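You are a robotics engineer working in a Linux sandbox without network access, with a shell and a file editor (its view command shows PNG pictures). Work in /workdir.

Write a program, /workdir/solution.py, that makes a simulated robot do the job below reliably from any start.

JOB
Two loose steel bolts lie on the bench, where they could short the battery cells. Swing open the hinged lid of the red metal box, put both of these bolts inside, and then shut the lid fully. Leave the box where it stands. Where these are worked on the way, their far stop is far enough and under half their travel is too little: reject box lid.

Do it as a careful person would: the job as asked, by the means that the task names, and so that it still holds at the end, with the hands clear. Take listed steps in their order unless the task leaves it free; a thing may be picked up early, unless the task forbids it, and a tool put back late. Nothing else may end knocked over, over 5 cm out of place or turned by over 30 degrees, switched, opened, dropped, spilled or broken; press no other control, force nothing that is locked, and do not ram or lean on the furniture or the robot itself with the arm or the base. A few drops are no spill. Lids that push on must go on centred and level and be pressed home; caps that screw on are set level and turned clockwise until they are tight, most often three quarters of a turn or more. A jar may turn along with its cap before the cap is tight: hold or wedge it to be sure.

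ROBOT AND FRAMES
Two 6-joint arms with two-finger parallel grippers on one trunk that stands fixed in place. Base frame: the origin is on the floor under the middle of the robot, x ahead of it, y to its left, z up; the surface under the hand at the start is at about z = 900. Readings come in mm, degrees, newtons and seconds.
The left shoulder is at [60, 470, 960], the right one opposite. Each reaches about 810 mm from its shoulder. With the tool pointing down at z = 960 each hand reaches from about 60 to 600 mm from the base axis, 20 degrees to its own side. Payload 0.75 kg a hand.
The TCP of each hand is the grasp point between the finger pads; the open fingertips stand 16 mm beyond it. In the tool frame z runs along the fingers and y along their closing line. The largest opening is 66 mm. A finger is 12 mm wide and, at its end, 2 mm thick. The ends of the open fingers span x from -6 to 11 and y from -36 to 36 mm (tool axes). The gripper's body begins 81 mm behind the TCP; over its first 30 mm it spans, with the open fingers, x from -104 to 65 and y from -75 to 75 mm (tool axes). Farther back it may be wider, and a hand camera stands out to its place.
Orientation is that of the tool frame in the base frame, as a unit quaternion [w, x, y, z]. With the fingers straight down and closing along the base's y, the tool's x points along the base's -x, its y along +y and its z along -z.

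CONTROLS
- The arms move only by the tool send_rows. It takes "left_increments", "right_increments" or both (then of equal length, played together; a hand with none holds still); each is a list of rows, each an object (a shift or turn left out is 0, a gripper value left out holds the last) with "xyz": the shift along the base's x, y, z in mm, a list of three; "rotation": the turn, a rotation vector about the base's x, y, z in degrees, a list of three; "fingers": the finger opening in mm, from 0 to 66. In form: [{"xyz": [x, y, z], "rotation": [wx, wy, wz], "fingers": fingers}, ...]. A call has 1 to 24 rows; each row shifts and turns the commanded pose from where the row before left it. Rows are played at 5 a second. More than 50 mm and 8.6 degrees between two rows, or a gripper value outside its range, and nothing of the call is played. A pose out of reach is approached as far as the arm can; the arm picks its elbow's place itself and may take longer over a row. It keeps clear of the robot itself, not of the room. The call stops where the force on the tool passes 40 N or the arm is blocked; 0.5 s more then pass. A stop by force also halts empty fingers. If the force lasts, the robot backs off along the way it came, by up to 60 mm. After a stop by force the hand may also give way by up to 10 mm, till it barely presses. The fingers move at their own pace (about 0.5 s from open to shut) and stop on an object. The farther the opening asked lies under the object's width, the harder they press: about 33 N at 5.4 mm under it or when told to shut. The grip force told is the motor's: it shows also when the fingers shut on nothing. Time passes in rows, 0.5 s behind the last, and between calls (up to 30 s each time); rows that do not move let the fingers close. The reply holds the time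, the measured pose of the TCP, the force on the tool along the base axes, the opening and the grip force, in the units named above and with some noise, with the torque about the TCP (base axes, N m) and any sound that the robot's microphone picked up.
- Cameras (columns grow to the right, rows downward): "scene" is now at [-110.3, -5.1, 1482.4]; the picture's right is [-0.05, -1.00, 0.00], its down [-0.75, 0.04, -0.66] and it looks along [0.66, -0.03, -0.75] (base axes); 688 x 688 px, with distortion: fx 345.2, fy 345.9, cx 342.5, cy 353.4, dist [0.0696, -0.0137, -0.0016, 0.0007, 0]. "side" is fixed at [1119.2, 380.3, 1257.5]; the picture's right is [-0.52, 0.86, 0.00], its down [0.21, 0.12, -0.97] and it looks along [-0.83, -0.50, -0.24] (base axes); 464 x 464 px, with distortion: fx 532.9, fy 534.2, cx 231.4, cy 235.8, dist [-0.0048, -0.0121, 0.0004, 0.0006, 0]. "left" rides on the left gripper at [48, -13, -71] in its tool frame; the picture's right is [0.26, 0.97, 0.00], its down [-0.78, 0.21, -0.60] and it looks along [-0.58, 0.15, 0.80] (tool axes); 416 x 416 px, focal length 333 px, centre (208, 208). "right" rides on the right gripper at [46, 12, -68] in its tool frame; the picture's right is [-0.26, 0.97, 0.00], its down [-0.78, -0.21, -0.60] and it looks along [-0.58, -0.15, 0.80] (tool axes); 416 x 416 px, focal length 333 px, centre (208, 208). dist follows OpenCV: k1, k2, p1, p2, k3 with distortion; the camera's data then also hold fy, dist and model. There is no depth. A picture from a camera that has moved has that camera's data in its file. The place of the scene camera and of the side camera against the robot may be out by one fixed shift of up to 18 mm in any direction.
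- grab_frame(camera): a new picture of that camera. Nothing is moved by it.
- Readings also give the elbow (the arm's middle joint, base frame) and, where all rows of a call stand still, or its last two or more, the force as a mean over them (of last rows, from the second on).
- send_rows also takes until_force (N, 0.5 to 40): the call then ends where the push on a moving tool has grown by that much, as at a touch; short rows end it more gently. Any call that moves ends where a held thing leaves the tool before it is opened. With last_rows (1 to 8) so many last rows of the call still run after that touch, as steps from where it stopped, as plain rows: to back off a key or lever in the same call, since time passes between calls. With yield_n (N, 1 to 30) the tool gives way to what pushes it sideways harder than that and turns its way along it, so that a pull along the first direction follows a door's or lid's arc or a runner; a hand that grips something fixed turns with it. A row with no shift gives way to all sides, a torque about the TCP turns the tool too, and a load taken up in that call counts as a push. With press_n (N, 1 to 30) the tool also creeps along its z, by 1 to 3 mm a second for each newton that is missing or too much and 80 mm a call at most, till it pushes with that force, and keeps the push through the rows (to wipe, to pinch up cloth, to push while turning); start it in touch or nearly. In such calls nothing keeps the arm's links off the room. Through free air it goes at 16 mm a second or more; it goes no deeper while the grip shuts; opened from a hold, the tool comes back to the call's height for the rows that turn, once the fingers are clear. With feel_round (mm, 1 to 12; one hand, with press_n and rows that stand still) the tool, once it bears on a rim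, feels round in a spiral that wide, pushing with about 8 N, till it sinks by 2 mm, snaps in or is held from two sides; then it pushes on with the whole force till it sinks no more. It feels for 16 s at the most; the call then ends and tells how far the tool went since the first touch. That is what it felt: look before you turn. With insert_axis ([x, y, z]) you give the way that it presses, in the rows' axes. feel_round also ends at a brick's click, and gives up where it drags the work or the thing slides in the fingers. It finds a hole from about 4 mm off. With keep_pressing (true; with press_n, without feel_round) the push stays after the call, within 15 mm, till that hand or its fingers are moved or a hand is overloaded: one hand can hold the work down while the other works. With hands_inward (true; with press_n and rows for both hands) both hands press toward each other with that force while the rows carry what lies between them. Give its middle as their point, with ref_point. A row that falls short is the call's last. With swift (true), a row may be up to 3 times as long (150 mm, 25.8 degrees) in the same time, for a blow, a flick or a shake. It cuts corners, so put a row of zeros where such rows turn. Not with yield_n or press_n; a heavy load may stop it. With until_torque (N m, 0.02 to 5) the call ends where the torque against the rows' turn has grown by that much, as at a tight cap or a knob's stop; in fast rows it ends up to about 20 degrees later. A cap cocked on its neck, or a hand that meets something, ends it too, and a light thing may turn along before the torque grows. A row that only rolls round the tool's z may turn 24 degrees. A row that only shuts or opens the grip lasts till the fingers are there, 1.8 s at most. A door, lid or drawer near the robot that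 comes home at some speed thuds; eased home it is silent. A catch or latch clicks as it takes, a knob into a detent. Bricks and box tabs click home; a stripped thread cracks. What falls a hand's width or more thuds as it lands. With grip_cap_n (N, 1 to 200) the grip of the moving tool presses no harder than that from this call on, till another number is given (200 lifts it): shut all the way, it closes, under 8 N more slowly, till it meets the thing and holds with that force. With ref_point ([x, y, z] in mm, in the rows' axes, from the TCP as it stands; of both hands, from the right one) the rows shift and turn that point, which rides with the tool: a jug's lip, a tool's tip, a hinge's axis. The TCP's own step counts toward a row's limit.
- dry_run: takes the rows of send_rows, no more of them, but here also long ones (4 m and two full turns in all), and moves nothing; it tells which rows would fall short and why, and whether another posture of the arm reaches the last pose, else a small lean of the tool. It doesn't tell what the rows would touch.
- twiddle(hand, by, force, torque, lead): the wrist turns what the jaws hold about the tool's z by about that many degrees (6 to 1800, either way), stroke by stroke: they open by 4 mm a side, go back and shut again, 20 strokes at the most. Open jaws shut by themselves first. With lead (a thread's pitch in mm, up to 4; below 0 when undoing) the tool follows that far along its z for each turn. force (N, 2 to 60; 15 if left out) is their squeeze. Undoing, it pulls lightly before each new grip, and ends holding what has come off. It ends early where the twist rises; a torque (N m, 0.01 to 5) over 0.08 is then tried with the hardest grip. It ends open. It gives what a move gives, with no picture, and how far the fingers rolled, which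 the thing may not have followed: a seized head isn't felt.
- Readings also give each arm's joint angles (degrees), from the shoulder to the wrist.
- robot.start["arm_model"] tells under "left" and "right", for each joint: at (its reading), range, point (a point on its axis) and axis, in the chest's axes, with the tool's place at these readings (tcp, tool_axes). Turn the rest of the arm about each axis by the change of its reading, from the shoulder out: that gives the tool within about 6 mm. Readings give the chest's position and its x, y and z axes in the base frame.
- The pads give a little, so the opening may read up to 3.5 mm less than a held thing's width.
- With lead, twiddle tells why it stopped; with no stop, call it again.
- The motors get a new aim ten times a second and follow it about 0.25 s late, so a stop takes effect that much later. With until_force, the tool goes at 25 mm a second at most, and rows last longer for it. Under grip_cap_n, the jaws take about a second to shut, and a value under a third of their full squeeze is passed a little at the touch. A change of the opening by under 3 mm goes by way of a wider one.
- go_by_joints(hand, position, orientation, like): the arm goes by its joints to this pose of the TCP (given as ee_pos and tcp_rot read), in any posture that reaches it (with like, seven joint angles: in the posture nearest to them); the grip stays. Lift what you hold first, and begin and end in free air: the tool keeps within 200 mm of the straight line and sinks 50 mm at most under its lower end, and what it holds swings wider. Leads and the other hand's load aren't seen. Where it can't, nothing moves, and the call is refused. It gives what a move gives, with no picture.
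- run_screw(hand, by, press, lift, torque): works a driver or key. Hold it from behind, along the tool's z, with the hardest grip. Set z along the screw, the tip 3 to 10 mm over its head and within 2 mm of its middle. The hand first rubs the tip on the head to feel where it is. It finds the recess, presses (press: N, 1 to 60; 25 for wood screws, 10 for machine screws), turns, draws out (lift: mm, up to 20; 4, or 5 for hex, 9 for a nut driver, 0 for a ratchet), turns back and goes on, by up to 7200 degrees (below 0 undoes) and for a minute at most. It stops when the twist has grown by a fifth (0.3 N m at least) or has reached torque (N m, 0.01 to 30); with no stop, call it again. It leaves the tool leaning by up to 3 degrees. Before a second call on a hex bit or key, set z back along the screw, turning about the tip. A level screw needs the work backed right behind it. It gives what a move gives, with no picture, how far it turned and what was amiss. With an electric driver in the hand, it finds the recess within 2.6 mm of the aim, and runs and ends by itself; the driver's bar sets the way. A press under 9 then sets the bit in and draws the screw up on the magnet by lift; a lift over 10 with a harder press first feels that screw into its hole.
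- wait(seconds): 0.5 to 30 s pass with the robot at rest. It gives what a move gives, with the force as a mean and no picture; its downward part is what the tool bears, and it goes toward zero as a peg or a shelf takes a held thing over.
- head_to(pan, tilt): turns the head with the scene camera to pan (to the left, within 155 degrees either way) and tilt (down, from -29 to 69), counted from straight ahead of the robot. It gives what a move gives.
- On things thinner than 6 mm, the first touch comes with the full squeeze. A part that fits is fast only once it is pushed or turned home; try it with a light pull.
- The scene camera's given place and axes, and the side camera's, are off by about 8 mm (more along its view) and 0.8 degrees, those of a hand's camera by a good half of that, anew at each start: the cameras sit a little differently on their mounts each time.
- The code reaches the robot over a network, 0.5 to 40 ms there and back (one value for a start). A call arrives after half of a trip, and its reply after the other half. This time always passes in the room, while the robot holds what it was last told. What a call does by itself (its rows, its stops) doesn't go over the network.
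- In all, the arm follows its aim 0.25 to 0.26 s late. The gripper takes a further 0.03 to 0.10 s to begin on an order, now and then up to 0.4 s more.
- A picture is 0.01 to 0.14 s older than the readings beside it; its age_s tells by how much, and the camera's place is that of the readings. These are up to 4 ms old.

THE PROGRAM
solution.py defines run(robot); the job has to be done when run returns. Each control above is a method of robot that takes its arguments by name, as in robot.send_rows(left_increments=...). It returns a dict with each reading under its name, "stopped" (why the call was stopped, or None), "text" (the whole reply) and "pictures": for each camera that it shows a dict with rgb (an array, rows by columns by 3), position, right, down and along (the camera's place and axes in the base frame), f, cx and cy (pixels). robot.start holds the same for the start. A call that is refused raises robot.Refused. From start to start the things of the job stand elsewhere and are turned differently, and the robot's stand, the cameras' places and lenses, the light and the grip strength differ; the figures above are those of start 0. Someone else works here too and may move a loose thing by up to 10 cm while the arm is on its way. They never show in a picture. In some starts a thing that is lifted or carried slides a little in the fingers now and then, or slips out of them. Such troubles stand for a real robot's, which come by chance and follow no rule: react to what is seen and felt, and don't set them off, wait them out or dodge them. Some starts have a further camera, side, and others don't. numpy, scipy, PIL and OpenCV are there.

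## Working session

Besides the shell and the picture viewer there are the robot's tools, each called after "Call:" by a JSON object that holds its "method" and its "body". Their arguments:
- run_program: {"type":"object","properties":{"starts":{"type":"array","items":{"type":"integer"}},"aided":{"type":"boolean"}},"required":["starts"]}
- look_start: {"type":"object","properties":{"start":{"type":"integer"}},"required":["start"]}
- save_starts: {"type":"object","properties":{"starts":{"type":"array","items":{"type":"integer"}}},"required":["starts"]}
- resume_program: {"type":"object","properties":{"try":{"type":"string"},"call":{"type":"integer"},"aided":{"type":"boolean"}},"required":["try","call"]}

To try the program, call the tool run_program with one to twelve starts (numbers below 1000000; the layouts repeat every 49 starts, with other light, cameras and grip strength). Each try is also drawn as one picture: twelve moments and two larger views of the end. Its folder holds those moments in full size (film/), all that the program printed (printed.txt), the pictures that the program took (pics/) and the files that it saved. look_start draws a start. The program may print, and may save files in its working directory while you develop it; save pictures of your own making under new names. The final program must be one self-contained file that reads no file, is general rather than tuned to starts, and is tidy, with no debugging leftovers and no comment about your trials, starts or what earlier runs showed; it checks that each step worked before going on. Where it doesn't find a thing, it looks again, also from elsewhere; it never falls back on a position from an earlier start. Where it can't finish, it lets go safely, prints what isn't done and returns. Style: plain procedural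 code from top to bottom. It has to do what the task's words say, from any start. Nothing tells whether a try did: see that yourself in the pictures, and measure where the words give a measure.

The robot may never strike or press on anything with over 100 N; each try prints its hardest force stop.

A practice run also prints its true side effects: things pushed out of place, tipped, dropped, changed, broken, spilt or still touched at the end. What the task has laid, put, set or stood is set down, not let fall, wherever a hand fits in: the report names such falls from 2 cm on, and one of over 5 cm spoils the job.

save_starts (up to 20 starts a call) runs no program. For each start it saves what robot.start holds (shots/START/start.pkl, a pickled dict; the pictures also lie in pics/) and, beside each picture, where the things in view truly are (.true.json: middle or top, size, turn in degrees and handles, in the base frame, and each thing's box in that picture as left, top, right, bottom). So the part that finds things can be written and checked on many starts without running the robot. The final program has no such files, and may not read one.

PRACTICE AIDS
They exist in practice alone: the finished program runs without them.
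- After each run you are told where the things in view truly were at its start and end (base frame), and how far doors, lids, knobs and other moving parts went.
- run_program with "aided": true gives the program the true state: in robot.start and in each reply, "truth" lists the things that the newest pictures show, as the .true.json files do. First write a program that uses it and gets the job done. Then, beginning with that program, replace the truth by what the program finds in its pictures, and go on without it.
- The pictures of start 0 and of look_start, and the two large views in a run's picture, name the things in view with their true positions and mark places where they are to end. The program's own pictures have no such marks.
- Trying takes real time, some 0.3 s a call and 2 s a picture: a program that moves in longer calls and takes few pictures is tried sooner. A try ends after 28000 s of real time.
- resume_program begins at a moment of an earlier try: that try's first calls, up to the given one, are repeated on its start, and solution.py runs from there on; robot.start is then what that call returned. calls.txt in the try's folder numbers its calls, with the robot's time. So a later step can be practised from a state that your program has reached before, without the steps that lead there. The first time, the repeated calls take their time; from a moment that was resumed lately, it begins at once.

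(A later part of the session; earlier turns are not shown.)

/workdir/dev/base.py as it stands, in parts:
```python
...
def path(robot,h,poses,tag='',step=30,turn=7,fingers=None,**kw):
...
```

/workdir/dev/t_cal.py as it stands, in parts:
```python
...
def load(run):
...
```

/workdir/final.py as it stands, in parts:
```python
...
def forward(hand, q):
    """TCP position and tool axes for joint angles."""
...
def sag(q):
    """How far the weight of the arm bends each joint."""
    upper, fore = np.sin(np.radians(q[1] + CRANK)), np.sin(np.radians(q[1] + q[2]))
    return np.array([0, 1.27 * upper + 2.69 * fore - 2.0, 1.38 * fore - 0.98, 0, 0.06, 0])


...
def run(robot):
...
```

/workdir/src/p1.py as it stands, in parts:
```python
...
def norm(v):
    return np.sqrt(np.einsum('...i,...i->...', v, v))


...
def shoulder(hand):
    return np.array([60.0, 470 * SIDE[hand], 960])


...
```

```bash
cd /workdir && ls runs | tail -12; cut -c1-230 runs/009_start7/detail.txt | sed -n 1,75p
```

```text
007_start2
007_start35
007_start47
007_start48
008_start1
008_start30
009_start3
009_start34
009_start44
009_start45
009_start7
009_start9
fit scene q1.00 box [588.6 -111.4 154.0 -0.0] err [0.0 -0.0 1.7 0.1 0.4 0.0] lid-0 olt[573, 17, 909]-22 box[607, -113, 930]153 olt[430, 239, 909]65
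bolts scene [(0.95, [404, 231, 252]), (0.86, [545, 18, 150]), (0.58, [779, 276, 144]), (0.55, [767, 447, 282])] lid-0 olt[573, 17, 909]-22 box[607, -113, 930]153 olt[430, 239, 909]65
  5 t9.8 r n15 p[ 523 -172 1105] err[-0.4 1.6 -2.4] q[24 20 61 27 72 68] F[-18 -10  -9] w66.0 g0.1 lid-0 olt[573, 17, 909]-22 box[607, -113, 930]153 olt[430, 239, 909]65
fit right q0.94 box [600.5 -109.2 154.1 -0.0] err [0.1 -0.2 -0.1 1.2 -1.1 -0.2 -1.3 -0.2 2.3 0.0 -0.0 -0.0] lid-0 olt[573, 17, 909]-22 box[607, -113, 930]153 olt[430, 239, 909]65
  9 t21.9 r n27 p[ 521 -154 1097] err[2.0 1.8 1.5] q[ 42  23  60 -25  70 -94] F[-3 -4  1] w66.0 g0.1 lid-0 olt[573, 17, 909]-22 box[607, -113, 930]153 olt[430, 239, 909]65
fit right q0.99 box [601.5 -109.5 153.3 -0.1] err [0.3 0.4 0.2 -0.1 -2.4 0.5 -1.5 -0.3 6.1 -0.1 0.4 0.0] lid-0 olt[573, 17, 909]-22 box[607, -113, 930]153 olt[430, 239, 909]65
  13 t32.8 r n40 p[ 523 -133 1118] err[-2.4 -0.6 -0.9] q[ 38  20  61 -11  62 167] F[13 10  5] w66.0 g0.0 lid-0 olt[573, 17, 909]-22 box[607, -113, 930]153 olt[430, 239, 909]65
fit right q1.00 box [601.6 -109.4 153.2 -0.1] err [0.4 0.4 0.2 -0.2 -2.5 0.7 -1.5 -0.4 6.1 -0.2 0.4 0.0] lid-0 olt[573, 17, 909]-22 box[607, -113, 930]153 olt[430, 239, 909]65
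  17 t41.8 r n30 p[ 530 -221 1073] err[-1.1 -1.2 -3.8] q[ 16  24  61  33  80 -17] F[-6 -1  0] w66.0 g0.1 lid-0 olt[573, 17, 909]-22 box[607, -113, 930]153 olt[430, 239, 909]65
fit right q0.98 box [602.6 -109.9 153.7 -0.1] err [0.3 0.3 0.1 -0.2 -2.4 0.2 -1.6 -0.2 4.6 0.1 0.4 0.0] lid-0 olt[573, 17, 909]-22 box[607, -113, 930]153 olt[430, 239, 909]65
  20 t46.8 r n15 p[ 297 -473 1167] err[-1.8 -2.8 2.8] q[ -1 -20  90   0 109  -1] F[11  2  8] w66.0 g0.1 lid-0 olt[573, 17, 909]-22 box[607, -113, 930]153 olt[430, 239, 909]65
  21 t51.8 l n20 p[ 525  -15 1060] err[-0.8 0.2 -0.4] q[40 34 58 34 39 80] F[-16  14  -3] w65.9 g0.1 lid-0 olt[573, 17, 909]-22 box[607, -113, 930]153 olt[430, 239, 909]65
fit left q0.91 box [604.3 -112.4 153.3 -0.1] err [-0.4 0.0 0.2 2.5 -0.2 4.8 -0.1 1.1 1.7 -0.0 -0.1 -0.2] lid-0 olt[573, 17, 909]-22 box[607, -113, 930]153 olt[430, 239, 909]65
  26 t65.4 l n28 p[ 524    1 1047] err[-0.0 0.6 -1.3] q[ 49  33  60 -20  38 -90] F[-6  7  1] w65.9 g0.1 lid-0 olt[573, 17, 909]-22 box[607, -113, 930]153 olt[430, 239, 909]65
fit left q0.96 box [605.8 -112.3 153.0 -0.1] err [-0.8 -0.3 -0.2 3.5 1.2 4.0 0.0 -0.4 -1.2 0.1 -0.3 -0.1] lid-0 olt[573, 17, 909]-22 box[607, -113, 930]153 olt[430, 239, 909]65
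  30 t75.7 l n38 p[ 506  -38 1078] err[-0.8 -2.3 2.5] q[ 52  32  58 -16  31 158] F[ 7 -8 -3] w65.9 g0.2 lid-0 olt[573, 17, 909]-22 box[607, -113, 930]153 olt[430, 239, 909]65
fit left q0.98 box [605.3 -112.2 153.0 -0.1] err [-0.7 -0.4 -0.1 3.5 1.2 4.2 0.1 -0.2 -0.9 0.1 -0.3 -0.1] lid-0 olt[573, 17, 909]-22 box[607, -113, 930]153 olt[430, 239, 909]65
  34 t84.0 l n27 p[ 524   27 1048] err[-0.2 0.6 2.3] q[35 34 58 40 52  0] F[-18  10  -5] w65.9 g0.0 lid-0 olt[573, 17, 909]-22 box[607, -113, 930]153 olt[430, 239, 909]65
fit left q0.99 box [604.6 -112.2 153.2 -0.1] err [-0.6 -0.3 -0.1 3.4 1.3 4.4 0.2 0.4 -0.0 0.3 -0.2 -0.2] lid-0 olt[573, 17, 909]-22 box[607, -113, 930]153 olt[430, 239, 909]65
plan_stow left  122.3 [24.3 -10.1 22.2 118.6 -34.0 58.7 5.5] 1.8s
plan_stow left  117.6 [32.1 0.4 20.9 -26.6 -26.2 -56.3 68.8] 2.1s
plan_stow right  29.0 [-10.7 -11.0 9.0 -157.0 29.7 33.4 45.2] 2.1s
plan_stow right  114.3 [32.3 6.0 21.3 -28.2 6.8 -43.6 24.1] 2.5s
  37 t98.7 l n20 p[ 301  470 1160] err[0.5 -0.6 -0.4] q[  0 -20  91   0 109   0] F[12 -2  6] w65.9 g0.1 lid-0 olt[573, 17, 909]-22 box[607, -113, 930]153 olt[430, 239, 909]65
fit scene q1.00 box [604.1 -112.1 153.4 -0.1] err [12.9 0.0 6.6 0.3 0.5 -0.1] lid-0 olt[573, 17, 909]-22 box[607, -113, 930]153 olt[430, 239, 909]65
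bolts scene [(0.94, [419, 234, 252]), (0.87, [563, 18, 150]), (0.47, [548, 390, 210]), (0.43, [764, 9, 210])] lid-0 olt[573, 17, 909]-22 box[607, -113, 930]153 olt[430, 239, 909]65
plan_pick left  0.1 [-0.3 1.4 -4.6 -0.0 6.9 1.1] 0.1s
plan_pick right  259.9 [-26.7 -25.0 52.0 -1.0 0.0 0.7] 0.1s
plan_pick left  0.1 [-0.3 1.4 -4.6 -0.0 6.9 1.1] 0.1s
plan_pick right  259.9 [-26.7 -25.0 52.0 -1.0 0.0 0.7] 0.1s
plan_pick left  2.6 [-7.5 -2.5 -36.9 0.5 0.0 0.4] 0.1s
plan_pick right  13.9 [23.6 20.8 -41.3 0.7 29.2 4.3] 0.1s
plan_pick left  2.6 [-7.5 -2.5 -36.9 0.5 0.0 0.4] 0.1s
plan_pick right  13.6 [23.4 22.9 -42.3 0.2 0.0 0.0] 0.1s
plan_lid left False 627.7 [2.3 -39.7 10.0 49.3 6.8 -1.0 3.0] 0.3s
plan_lid left True 564.2 [55.0 47.8 46.0 35.0 28.6 -0.2 6.0] 0.2s
plan_lid right False 2.2 [-44.3 -49.3 -39.0 24.1 -4.6 -0.4 2.3] 0.3s
plan_lid right True 2262.4 [40.0 55.0 10.0 34.2 0.5 -0.2 -0.6] 0.1s
  40 t111.2 r n23 p[ 531 -157 1105] err[-1.8 -0.8 -2.6] q[  39   21   62  -19   65 -135] F[-16 -14  -8] w66.0 g0.0 lid-0 olt[573, 17, 909]-22 box[607, -113, 930]153 olt[430, 239, 909]65
fit right q1.00 box [605.2 -111.9 153.3 -0.1] err [-0.0 0.2 0.1 -0.3 -2.4 0.3 -2.2 -0.6 4.4 0.0 0.4 0.0] lid-0 olt[573, 17, 909]-22 box[607, -113, 930]153 olt[430, 239, 909]65
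  43 t115.5 r n8 p[ 585  -99 1050] err[-2.1 -0.2 1.2] q[  36   28   67   -7   35 -104] F[5 5 8] w27.8 g0.0 lid-0 olt[573, 17, 909]-22 box[607, -113, 930]153 olt[430, 239, 909]65
  44 t117.1 r n5 p[ 601  -89 1014] err[-2.6 -0.4 -1.5] q[  36   34   62   -6   36 -104] F[-20 -14  -4] w27.8 g0.1 lid-0 olt[573, 17, 909]-22 box[607, -113, 930]153 olt[430, 239, 909]65
  45 t118.2 r n3 p[ 604  -89 1015] err[1.0 -0.3 -0.8] q[  36   35   61   -6   36 -105] F[-21 -14  -5] w27.8 g0.1 lid-0 olt[573, 17, 909]-22 box[607, -113, 930]153 olt[430, 239, 909]65
  46 t120.2 r n7 p[613 -84 992] err[0.2 -0.5 0.3] q[  36   39   58   -6   36 -104] F[-20 -16  -5] w27.8 g0.1 lid-0 olt[573, 17, 909]-22 box[607, -113, 930]153 olt[430, 239, 909]65
  47 t121.9 r n5 p[613 -84 993] err[0.0 -0.6 0.5] q[  36   39   58   -6   36 -104] F[-14 -10  -2] w6.2 g0.9 lid-0 olt[573, 17, 909]-22 box[607, -113, 930]153 olt[430, 239, 909]65
  48 t123.7 r n5 p[614 -83 993] err[1.1 0.1 0.6] q[  36   39   58   -7   36 -104] F[-10  -8  -2] w28.3 g0.1 lid-0 olt[573, 17, 909]-22 box[607, -113, 930]153 olt[430, 239, 909]65
  49 t126.2 r n10 p[ 588  -99 1050] err[0.5 -0.0 1.2] q[  36   29   66   -7   35 -103] F[22 14  4] w28.3 g0.1 lid-0 olt[573, 17, 909]-22 box[607, -113, 930]153 olt[430, 239, 909]65
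  51 t134.4 r n19 p[ 296 -470 1167] err[-2.0 0.7 2.3] q[  0 -20  90   0 109   0] F[12  1  8] w28.3 g0.1 lid-0 olt[573, 17, 909]-22 box[607, -113, 930]153 olt[430, 239, 909]65
fit scene q1.00 box [604.7 -111.8 153.5 -0.1] err [14.8 0.0 9.7 0.3 0.7 -0.2] lid-0 olt[573, 17, 909]-22 box[607, -113, 930]153 olt[430, 239, 909]65
bolts scene [(0.92, [419, 234, 252]), (0.87, [563, 18, 150]), (0.46, [551, 393, 222]), (0.42, [764, 9, 210])] lid-0 olt[573, 17, 909]-22 box[607, -113, 930]153 olt[430, 239, 909]65
plan_pick left  0.1 [-0.3 1.4 -4.6 -0.0 6.9 1.1] 0.1s
plan_pick right  258.6 [7.5 25.0 52.0 -1.0 8.1 0.0] 0.1s
plan_pick left  0.1 [-0.3 1.4 -4.6 -0.0 6.9 1.1] 0.1s
plan_pick right  258.6 [7.5 25.0 52.0 -1.0 8.1 0.0] 0.2s
plan_pick left  2.5 [-0.9 1.0 34.1 -0.6 0.0 0.7] 0.1s
plan_pick right  13.3 [22.6 20.8 -40.7 0.6 21.5 1.0] 0.1s
plan_pick left  2.5 [-0.9 1.0 34.1 -0.6 0.0 0.7] 0.1s
plan_pick right  13.1 [20.0 -23.5 38.6 -0.8 8.6 2.2] 0.2s
plan_lid left False 639.9 [0.9 -45.8 4.2 54.1 4.6 -0.3 -5.1] 0.3s
plan_lid left True 565.0 [55.0 35.0 46.0 35.0 30.0 -0.3 6.0] 0.2s
plan_lid right False 2.2 [-52.9 -42.4 -36.1 7.5 2.5 -0.5 1.3] 0.5s
plan_lid right True 2287.3 [40.0 55.0 10.0 34.2 0.5 -0.2 -0.6] 0.2s
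  54 t147.2 r n23 p[ 546 -174 1103] err[-1.4 -0.2 -2.2] q[  33   21   60   -7   65 -141] F[-17 -11  -8] w66.0 g0.1 lid-0 olt[573, 17, 909]-22 box[607, -113, 930]153 olt[430, 239, 909]65
fit right q0.92 box [605.4 -112.4 153.3 -0.2] err [-0.0 0.3 0.2 -0.4 -2.5 0.2 -2.2 -0.5 5.0 -0.0 0.4 0.0] lid-0 olt[573, 17, 909]-22 box[607, -113, 930]153 olt[430, 239, 909]65
  57 t151.5 r n10 p[ 594 -111 1047] err[-0.9 -1.1 -0.2] q[  27   30   67   38   38 -145] F[4 2 8] w27.9 g0.0 lid-0 olt[573, 17, 909]-22 box[607, -113, 930]153 olt[430, 239, 909]65
  58 t153.0 r n5 p[ 605  -95 1014] err[-2.0 -0.3 -1.5] q[  28   36   62   37   38 -143] F[-19 -11  -2] w27.9 g0.1 lid-0 olt[573, 17, 909]-22 box[607, -113, 930]153 olt[430, 239, 909]65
  59 t155.0 r n7 p[613 -87 990] err[-1.2 -1.5 -2.1] q[  28   40   59   36   38 -142] F[-21 -11  -2] w27.9 g0.1 lid-0 olt[573, 17, 909]-22 box[607, -113, 930]153 olt[430, 239, 909]65
  60 t156.7 r n5 p[612 -84 993] err[-1.5 1.3 -0.1] q[  29   40   59   36   38 -142] F[-16  -9   0] w6.5 g0.0 lid-0 olt[573, 17, 909]-22 box[607, -113, 930]153 olt[430, 239, 909]65
  61 t158.7 r n5 p[613 -84 992] err[-1.1 1.2 -0.3] q[  29   40   59   35   38 -142] F[-21 -11  -3] w28.5 g0.1 lid-0 olt[573, 17, 909]-22 box[607, -113, 930]153 olt[430, 239, 909]65
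  62 t161.2 r n10 p[ 595 -110 1048] err[0.2 -0.2 0.4] q[  27   30   66   38   38 -145] F[23 11  2] w28.5 g0.0 lid-0 olt[573, 17, 909]-22 box[607, -113, 930]153 olt[430, 239, 909]65
  64 t168.2 r n24 p[ 296 -473 1167] err[-1.8 -2.5 2.2] q[ -1 -20  91   0 109   0] F[11  1  8] w28.5 g0.0 lid-0 olt[573, 17, 909]-22 box[607, -113, 930]153 olt[430, 239, 909]65
fit scene q1.00 box [604.9 -112.2 153.5 -0.2] err [16.1 -0.2 11.9 0.4 0.9 -0.2] lid-0 olt[573, 17, 909]-22 box[607, -113, 930]153 olt[430, 239, 909]65
bolts scene [(0.92, [422, 237, 252]), (0.87, [563, 18, 150]), (0.46, [551, 393, 222]), (0.42, [764, 9, 210])] lid-0 olt[573, 17, 909]-22 box[607, -113, 930]153 olt[430, 239, 909]65
plan_pick left  0.1 [2.7 0.6 -0.5 -0.3 0.0 2.6] 0.1s
plan_pick right  275.1 [-27.0 -25.0 52.0 -1.0 1.1 0.0] 0.2s
```

```bash
cd /workdir && for s in 7 45 3 44 9; do echo == $s; grep -E " w(5|6|7)\.[0-9] " runs/009_start$s/detail.txt | cut -c1-150 | head -14; done; echo; grep -E " w(5|6|7)\.[0-9] " runs/008_start1/detail.txt | cut -c1-150
```

```text
== 7
  47 t121.9 r n5 p[613 -84 993] err[0.0 -0.6 0.5] q[  36   39   58   -6   36 -104] F[-14 -10  -2] w6.2 g0.9 lid-0 olt[573, 17, 909]-22 box[607, -113, 
  60 t156.7 r n5 p[612 -84 993] err[-1.5 1.3 -0.1] q[  29   40   59   36   38 -142] F[-16  -9   0] w6.5 g0.0 lid-0 olt[573, 17, 909]-22 box[607, -113,
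  75 t194.6 r n5 p[614 -84 992] err[-1.3 1.4 -0.4] q[  30   40   58   27   38 -134] F[-7 -4  1] w6.6 g0.3 lid-0 olt[573, 17, 909]-22 box[607, -113, 93
  91 t234.7 r n5 p[615 -84 990] err[-0.3 1.2 -2.2] q[  32   39   60   13   34 -121] F[-2 -1  3] w6.0 g1.4 lid-0 olt[573, 17, 909]-22 box[607, -113, 93
  106 t273.3 r n5 p[614 -84 991] err[0.0 1.0 -1.1] q[  30   39   59   29   36 -136] F[-18  -9  -2] w5.9 g0.0 lid-0 olt[573, 17, 909]-22 box[607, -113,
== 45
  48 t124.7 r n5 p[620  -6 994] err[0.9 -1.5 1.2] q[ 42  46  50 -13  25 106] F[-22 -20  -3] w6.1 g0.2 lid-0 olt[557, 299, 909]-178 box[592, -18, 930]1
  60 t154.3 r n5 p[621  -8 994] err[0.6 -0.4 2.0] q[ 43  46  52 -28  22 120] F[-8 -6  2] w6.0 g0.1 lid-0 olt[557, 299, 909]-178 box[592, -18, 930]124 
  71 t183.2 r n5 p[620  -7 994] err[0.8 -1.2 1.5] q[ 41  46  52 -11  22 104] F[-21 -17  -3] w6.0 g0.3 lid-0 olt[557, 299, 909]-178 box[592, -18, 930]1
  83 t216.6 r n5 p[618  -2 993] err[1.5 -1.7 0.6] q[ 42  47  48 -10  26 -77] F[-10 -10   0] w5.7 g0.8 lid0 olt[557, 299, 909]-178 box[592, -18, 930]12
  94 t246.4 r n5 p[622  -7 994] err[1.3 -0.7 1.5] q[ 42  46  51 -24  24 117] F[-13 -12   0] w5.9 g0.1 lid-0 olt[557, 299, 909]-178 box[592, -18, 930]1
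== 3
  50 t137.5 r n5 p[512  68 994] err[-0.3 0.7 -0.2] q[50 45 49 -3 36 40] F[-12 -14   0] w6.1 g1.1 lid-0 olt[499, 159, 909]-43 box[527, 40, 930]-157 olt
  61 t166.6 r n5 p[509  66 996] err[-2.2 -0.6 1.4] q[48 43 53  9 33 34] F[-19 -20   1] w6.8 g25.4 lid-0 olt[499, 159, 909]-43 box[527, 40, 930]-157 ol
  63 t169.8 r n64 p[ 512   62 1003] err[-48.6 114.3 -38.8] q[47 42 54 14 32 31] F[4 4 0] w7.3 g25.4 lid1 olt[499, 159, 909]-43 box[527, 41, 930]-157 o
  64 t172.6 r n11 p[ 513   65 1003] err[1.8 -1.7 8.3] q[48 43 52  8 33 34] F[-20 -23   0] w7.3 g25.5 lid-0 olt[499, 159, 909]-43 box[528, 43, 930]-157
  75 t200.9 r n5 p[510  70 994] err[-0.8 0.4 0.2] q[47 45 50 17 36 29] F[-1 -3  3] w6.1 g3.3 lid-0 olt[499, 159, 909]-43 box[528, 44, 930]-157 olt[277
  78 t207.8 r n55 p[ 525   34 1043] err[-36.3 84.3 2.5] q[41 37 58 40 33 14] F[ 0  0 -1] w6.2 g3.4 lid41 olt[499, 159, 909]-43 box[528, 43, 930]-157 o
  79 t213.1 r n24 p[510  70 993] err[-1.4 0.1 -1.4] q[47 45 49 18 36 28] F[-21 -21  -5] w5.6 g2.2 lid-0 olt[499, 159, 909]-43 box[528, 43, 930]-157 ol
  91 t244.8 r n5 p[513  69 995] err[0.1 -0.1 0.7] q[49 44 52 -2 32 42] F[-11 -14   0] w7.4 g5.7 lid-0 olt[499, 159, 909]-43 box[528, 42, 930]-157 olt[
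  95 t256.9 r n68 p[ 549  -13 1054] err[-15.9 39.1 14.5] q[36 33 64 44 32  6] F[-5 -3 -4] w6.0 g2.2 lid76 olt[499, 159, 909]-43 box[528, 42, 930]-157 
  97 t267.6 r n48 p[512  70 994] err[-0.8 -0.0 -0.4] q[49 44 52 -2 32 41] F[-16 -20  -4] w5.7 g1.7 lid1 olt[499, 159, 909]-43 box[528, 42, 930]-157 ol
  108 t297.7 r n5 p[513  70 994] err[-2.3 0.0 -0.5] q[48 43 54  5 29 38] F[-20 -21   0] w5.8 g3.6 lid-0 olt[499, 159, 909]-43 box[528, 42, 930]-157 ol
  111 t307.9 r n54 p[ 550  -14 1053] err[-16.9 37.5 14.4] q[36 34 61 43 36  7] F[-4 -2 -3] w5.9 g2.0 lid77 olt[499, 159, 909]-43 box[528, 42, 930]-157
  113 t317.0 r n40 p[513  70 993] err[-1.8 0.2 -1.1] q[48 43 54  6 29 37] F[-16 -19  -2] w5.7 g1.3 lid1 olt[499, 159, 909]-43 box[528, 42, 930]-157 ol
== 44
  47 t123.9 l n5 p[565 -78 996] err[1.0 0.4 1.3] q[46 52 37  9 32  6] F[1 0 5] w7.3 g23.3 lid-0 olt[509, 143, 909]-101 box[576, -54, 930]-43 olt[303, 
  52 t146.7 l n100 p[ 658   21 1035] err[1.4 0.9 1.8] q[ 26  64  34 112  48  -2] F[ 4 -2  5] w7.3 g23.3 lid105 olt[509, 143, 909]-101 box[578, -53, 93
== 9
  47 t117.7 l n5 p[668  68 995] err[1.3 0.9 1.2] q[ 36  48  47 -23  29 -12] F[-2 -1  4] w7.5 g21.7 lid-0 olt[561, 248, 909]-102 box[647, 51, 930]130 o
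  50 t130.7 l n57 p[ 563  -23 1040] err[-2.0 -2.6 4.1] q[ 54  44  56 -80  40  22] F[-1  2  6] w7.5 g20.9 lid103 olt[561, 248, 909]-102 box[643, 49, 93
  198 t552.8 l n5 p[ 560  -26 1037] err[0.4 -0.6 0.9] q[ 55  46  51 -75  44  20] F[-14  17  -1] w7.4 g21.8 lid105 olt[647, 25, 911]95t60 box[637, 49, 
  201 t566.5 l n61 p[656  67 996] err[-1.0 0.4 1.5] q[ 36  46  48 -15  32 -11] F[-25  17  -4] w7.4 g22.3 lid1 olt[646, 27, 911]95t60 box[636, 51, 930]

  41 t95.0 r n5 p[386 -62 992] err[1.8 -0.4 -2.3] q[ 54  21  76  -6  66 117] F[3 3 7] w6.0 g0.1 lid-0 olt[467, 238, 909]-63 box[353, -72, 930]119 olt[
  43 t104.6 r n43 p[ 268 -126 1038] err[-0.1 0.7 1.2] q[ 70  -7 110 -28  57 144] F[ 6 15  4] w6.0 g0.4 lid105 olt[467, 238, 909]-63 box[353, -72, 930]
  100 t238.6 r n5 p[ 263 -119 1035] err[1.7 0.8 -2.2] q[ 68 -11 115 -23  45 -40] F[-2 -3  2] w5.5 g1.5 lid105 olt[344, -59, 912]-156t60 box[351, -70, 
  103 t250.7 r n53 p[379 -54 996] err[1.6 -0.8 1.6] q[ 53  26  67   0  76 -66] F[-13 -16  -7] w5.2 g0.7 lid2 olt[343, -59, 911]-156t60 box[351, -70, 9
```

```bash
cd /workdir && grep -n -A28 "^plan_lid right True" runs/009_start44/detail.txt | cut -c1-330 | head -60
```

```text
38:plan_lid right True 216.2 [44.9 37.9 46.0 -2.4 -7.8 0.3 -6.0] 0.6s
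39-  41 t112.3 l n19 p[ 510   35 1089] err[-1.1 1.2 -1.1] q[36 28 57 31 55 84] F[-17  12  -7] w66.1 g0.0 lid-0 olt[509, 143, 909]-101 box[576, -54, 930]-43 olt[303, 188, 909]-83
40-fit left q0.98 box [578.8 -52.6 317.1 0.1] err [0.4 0.0 0.3 -1.9 -0.2 0.2 1.2 2.8 1.2 -0.1 0.2 -0.0] lid-0 olt[509, 143, 909]-101 box[576, -54, 930]-43 olt[303, 188, 909]-83
41-  44 t118.1 l n15 p[ 544  -52 1048] err[0.7 1.3 1.1] q[46 39 53 11 27  4] F[-14  13   0] w28.0 g0.1 lid-0 olt[509, 143, 909]-101 box[576, -54, 930]-43 olt[303, 188, 909]-83
42-  45 t120.0 l n7 p[ 557  -70 1019] err[0.1 -0.1 2.0] q[46 47 43  9 30  5] F[-20  21  -5] w28.0 g0.3 lid-0 olt[509, 143, 909]-101 box[576, -54, 930]-43 olt[303, 188, 909]-83
43-  46 t122.2 l n8 p[565 -78 997] err[0.8 0.5 2.3] q[46 52 37  9 32  6] F[-21  22  -4] w28.0 g0.0 lid-0 olt[509, 143, 909]-101 box[576, -54, 930]-43 olt[303, 188, 909]-83
44-  47 t123.9 l n5 p[565 -78 996] err[1.0 0.4 1.3] q[46 52 37  9 32  6] F[1 0 5] w7.3 g23.3 lid-0 olt[509, 143, 909]-101 box[576, -54, 930]-43 olt[303, 188, 909]-83
45-  52 t146.7 l n100 p[ 658   21 1035] err[1.4 0.9 1.8] q[ 26  64  34 112  48  -2] F[ 4 -2  5] w7.3 g23.3 lid105 olt[509, 143, 909]-101 box[578, -53, 930]-43 olt[303, 188, 909]-83
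46-  53 t148.4 l n5 p[ 657   21 1032] err[1.1 0.5 -1.0] q[ 26  64  34 113  48  -2] F[-17   7   4] w28.5 g0.2 lid105 olt[509, 143, 909]-101 box[578, -53, 930]-43 olt[303, 188, 909]-83
47-  54 t151.4 l n12 p[ 641   50 1046] err[0.3 -4.8 -13.8] q[ 24  54  51 118  54 -12] F[ 29 -16  -9] w29.0 g1.4 lid101 olt[509, 143, 909]-101 box[580, -45, 930]-39 olt[303, 188, 909]-83
48-!! STOP 55 send_rows stopped in row 5 (left hand): the force on the tool passed its limit at 40 N (the readings are from after the stop); the commanded pose is now the measured one
49-time: 153.1
50-left_ee_pos: [622.5, 72.4, 1065.4]
51-left_tcp_rot: [-0.02, 0.13, -0.65, 0.749]
52-left_wrist_force: [-23.1, 9.7, -1.7]
53-left_ft_torque: [0.1, -0.1, -0.34]
54-left_width: 28.9
55-left_grasp_force: 0.4
56-left_joint angles: [21.5, 49.1, 0.0, 54.6, 107.1, 59.0, -10.9]
57-left_elbow: [309.1, 374.8, 1108.8]
58-right_ee_pos: [292.6, -469.9, 1162.5]
59-right_tcp_rot: [0.007, 0.003, 1.0, -0.002]
60-right_wrist_force: [0.7, -0.1, 1.0]
61-right_ft_torque: [0.02, 0.03, 0.04]
62-right_width: 65.9
63-right_grasp_force: 0.1
64-right_joint angles: [0.2, -21.1, 0.0, 91.5, -0.2, 108.9, 0.4]
65-right_elbow: [8.0, -469.8, 1260.8]
66-left joints allow a turn about the tool's z of: [160.0, -180.0]
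```

```bash
cd /workdir && cat > dev/t_drag.py <<'EOF'
import pickle, glob, sys, numpy as np
sys.path.insert(0,'.')
import final as F
np.set_printoptions(suppress=True, precision=2, linewidth=200)
rows=[]
for i,f in enumerate(sorted(glob.glob('runs/00[89]*/log.pkl'))):
    LOG,_=pickle.load(open(f,'rb'))
    for l in LOG:
        if l['stop']: continue
        l['run']=i*2+(l['h']=='left'); rows.append(l)
print(len(rows))
q=np.array([l['q'] for l in rows]); aim=np.array([l['aim'] for l in rows]); st=np.array([l['start'] for l in rows])
se=np.array([l['sense'] for l in rows]); tr=np.array([l['trim'] for l in rows]); run=np.array([l['run'] for l in rows])
cmd=aim-np.array([F.sag(a) for a in aim])+F.DRAG*se+tr
e=q-cmd
up,fo=np.sin(np.radians(aim[:,1]+F.CRANK)),np.sin(np.radians(aim[:,1]+aim[:,2]))
hz=[]
for l,a in zip(rows,aim):
    b=a.copy(); b[0]=0; hz.append(F.forward('left',b)[1][0,2])
hz=np.array(hz)
for j in range(6):
    ok=abs(aim[:,j]-st[:,j])>2.5
    A=np.c_[np.ones(len(q)),up,fo,hz,se[:,j],se[:,j]*up,se[:,j]*fo,se[:,j]*hz]
    w=np.ones(ok.sum())
    for _ in range(10):
        c=np.linalg.lstsq(A[ok]*w[:,None],e[ok,j]*w,rcond=None)[0]; r=e[ok,j]-A[ok]@c; w=1/np.sqrt(1+(r/0.2)**2)
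    print(j,ok.sum(),c,'rms',r.std().round(2),'now',np.sqrt(((q-aim)[ok,j]**2).mean()).round(2))
    if j in(1,2):
        for k in np.unique(run):
            m=run[ok]==k
            if m.sum()>8: print('   run',k,m.sum(),np.linalg.lstsq(np.c_[np.ones(m.sum()),se[ok,j][m]],r[m],rcond=None)[0], r[m].std().round(2))
EOF
python3 dev/t_drag.py
```

```text
525
0 242 [ 1.06 -0.19 -0.97  0.04  1.46 -0.1  -1.55  0.05] rms 0.24 now 0.25
1 345 [-0.18  1.19  1.06 -0.16  1.14 -0.69 -2.02  0.04] rms 0.36 now 0.39
   run 0 17 [-0.04 -0.04] 0.22
   run 1 25 [ 0.07 -0.05] 0.2
   run 2 38 [-0.26 -0.06] 0.21
   run 4 37 [0.02 0.01] 0.18
   run 6 56 [0.32 0.01] 0.39
   run 7 24 [0.3  0.06] 0.47
   run 9 9 [ 0.34 -0.11] 0.26
   run 10 34 [ 0.09 -0.03] 0.16
   run 12 34 [-0.2   0.09] 0.18
   run 15 53 [-0.01  0.13] 0.4
2 284 [-1.4  -0.37  1.68  0.67  3.53  0.09 -4.15 -0.05] rms 0.62 now 0.61
   run 0 12 [ 0.05 -0.04] 0.21
   run 1 15 [0.02 0.04] 0.39
   run 2 26 [ 0.41 -0.07] 0.37
   run 4 33 [-0.05 -0.04] 0.31
   run 6 40 [-0.55  0.13] 0.57
   run 7 16 [-0.72  0.56] 1.15
   run 9 11 [-0.41  0.14] 0.4
   run 10 31 [-0.21 -0.  ] 0.35
   run 12 32 [ 0.33 -0.06] 0.24
   run 15 48 [-0.03  0.24] 0.7
3 257 [-5.52 -0.45  5.76  0.09 -3.88 -0.32  3.85  0.18] rms 0.33 now 0.34
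4 252 [-7.88 -0.53  8.15  0.52 -8.06 -0.68  8.38  0.11] rms 0.32 now 0.33
5 274 [ 4.22  0.2  -4.44 -0.01  5.22  0.45 -5.76  0.04] rms 0.41 now 0.41
```

```bash
cd /workdir && cat >> dev/t_drag.py <<'EOF'
print('cartesian')
P=lambda l,k: F.forward(l['h'],l[k])[0]
err=np.array([P(l,'q')-P(l,'aim') for l in rows])
out=np.array([P(l,'aim')-F.shoulder(l['h']) for l in rows]); out[:,2]=0; out/=F.norm(out)[:,None]
rad=(err*out).sum(1)
for lo,hi in [(25,45),(45,55),(55,65),(65,80),(80,130)]:
    for s in (1,-1):
        m=(aim[:,2]>lo)&(aim[:,2]<=hi)&(se[:,1]==s)&(abs(aim[:,1]-st[:,1])>2.5)
        if m.sum(): print(lo,hi,s,m.sum(),'z',np.percentile(err[m,2],[5,50,95]),'rad',np.percentile(rad[m],[5,50,95]))
for k in np.unique(run):
    m=(run==k)&(abs(aim[:,1]-st[:,1])>2.5)
    print(k,m.sum(),'z',np.percentile(err[m,2],[5,50,95]),'rad',np.percentile(rad[m],[5,50,95]))
EOF
python3 dev/t_drag.py | sed -n '/cartesian/,$p'
```

```text
cartesian
25 45 1 18 z [-0.85  1.88  5.74] rad [-2.1   0.26  2.56]
25 45 -1 3 z [-7.28 -1.28 -0.28] rad [-0.32  0.62  0.97]
45 55 1 57 z [-2.47  0.3   4.63] rad [-2.34 -0.43  2.28]
45 55 -1 9 z [-11.47  -6.46   1.11] rad [-2.31  0.16  2.1 ]
55 65 1 104 z [-3.24 -0.44  3.97] rad [-2.17 -0.45  2.62]
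55 65 -1 22 z [-9.87 -2.13  0.62] rad [-2.03  0.44  1.83]
65 80 1 17 z [-2.43 -0.21  3.77] rad [-2.05  0.32  5.15]
65 80 -1 15 z [-2.34 -0.19  1.43] rad [-0.47  0.45  3.72]
80 130 1 19 z [-3.52 -1.48  0.99] rad [-0.68  0.86  3.52]
80 130 -1 81 z [-1.38  1.18  2.59] rad [-1.99 -0.22  1.84]
0 17 z [-3.1  -0.45  2.06] rad [-1.37  0.52  1.57]
1 25 z [-7.11 -0.52  4.64] rad [-1.22  0.58  2.07]
2 38 z [-6.02 -0.61  3.67] rad [-2.64 -1.11  0.32]
3 3 z [-0.16  1.52  3.25] rad [-1.39 -1.04 -0.15]
4 37 z [-1.74 -0.38  1.88] rad [-2.08 -0.52  1.11]
5 4 z [-1.03  0.53  1.18] rad [-1.54 -0.73  0.63]
6 56 z [-2.69  0.94  5.28] rad [-0.82  1.37  4.3 ]
7 24 z [-7.17  0.77  4.56] rad [-1.15  0.88  3.03]
8 3 z [-4.27 -2.2   0.57] rad [-3.88 -0.39  0.41]
9 9 z [-8.73  1.6   2.3 ] rad [-1.19  0.19  2.17]
10 34 z [-2.29  0.33  2.45] rad [-1.21 -0.18  1.19]
11 2 z [0.66 0.99 1.33] rad [-1.36 -1.07 -0.79]
12 34 z [-2.94 -0.9   2.22] rad [-2.72 -1.3   1.15]
13 2 z [-0.42 -0.4  -0.39] rad [-0.66 -0.13  0.4 ]
14 4 z [-2.53 -1.57  1.78] rad [-1.97  1.25  4.24]
15 53 z [-3.48 -0.04  4.06] rad [-1.86 -0.23  1.78]
```

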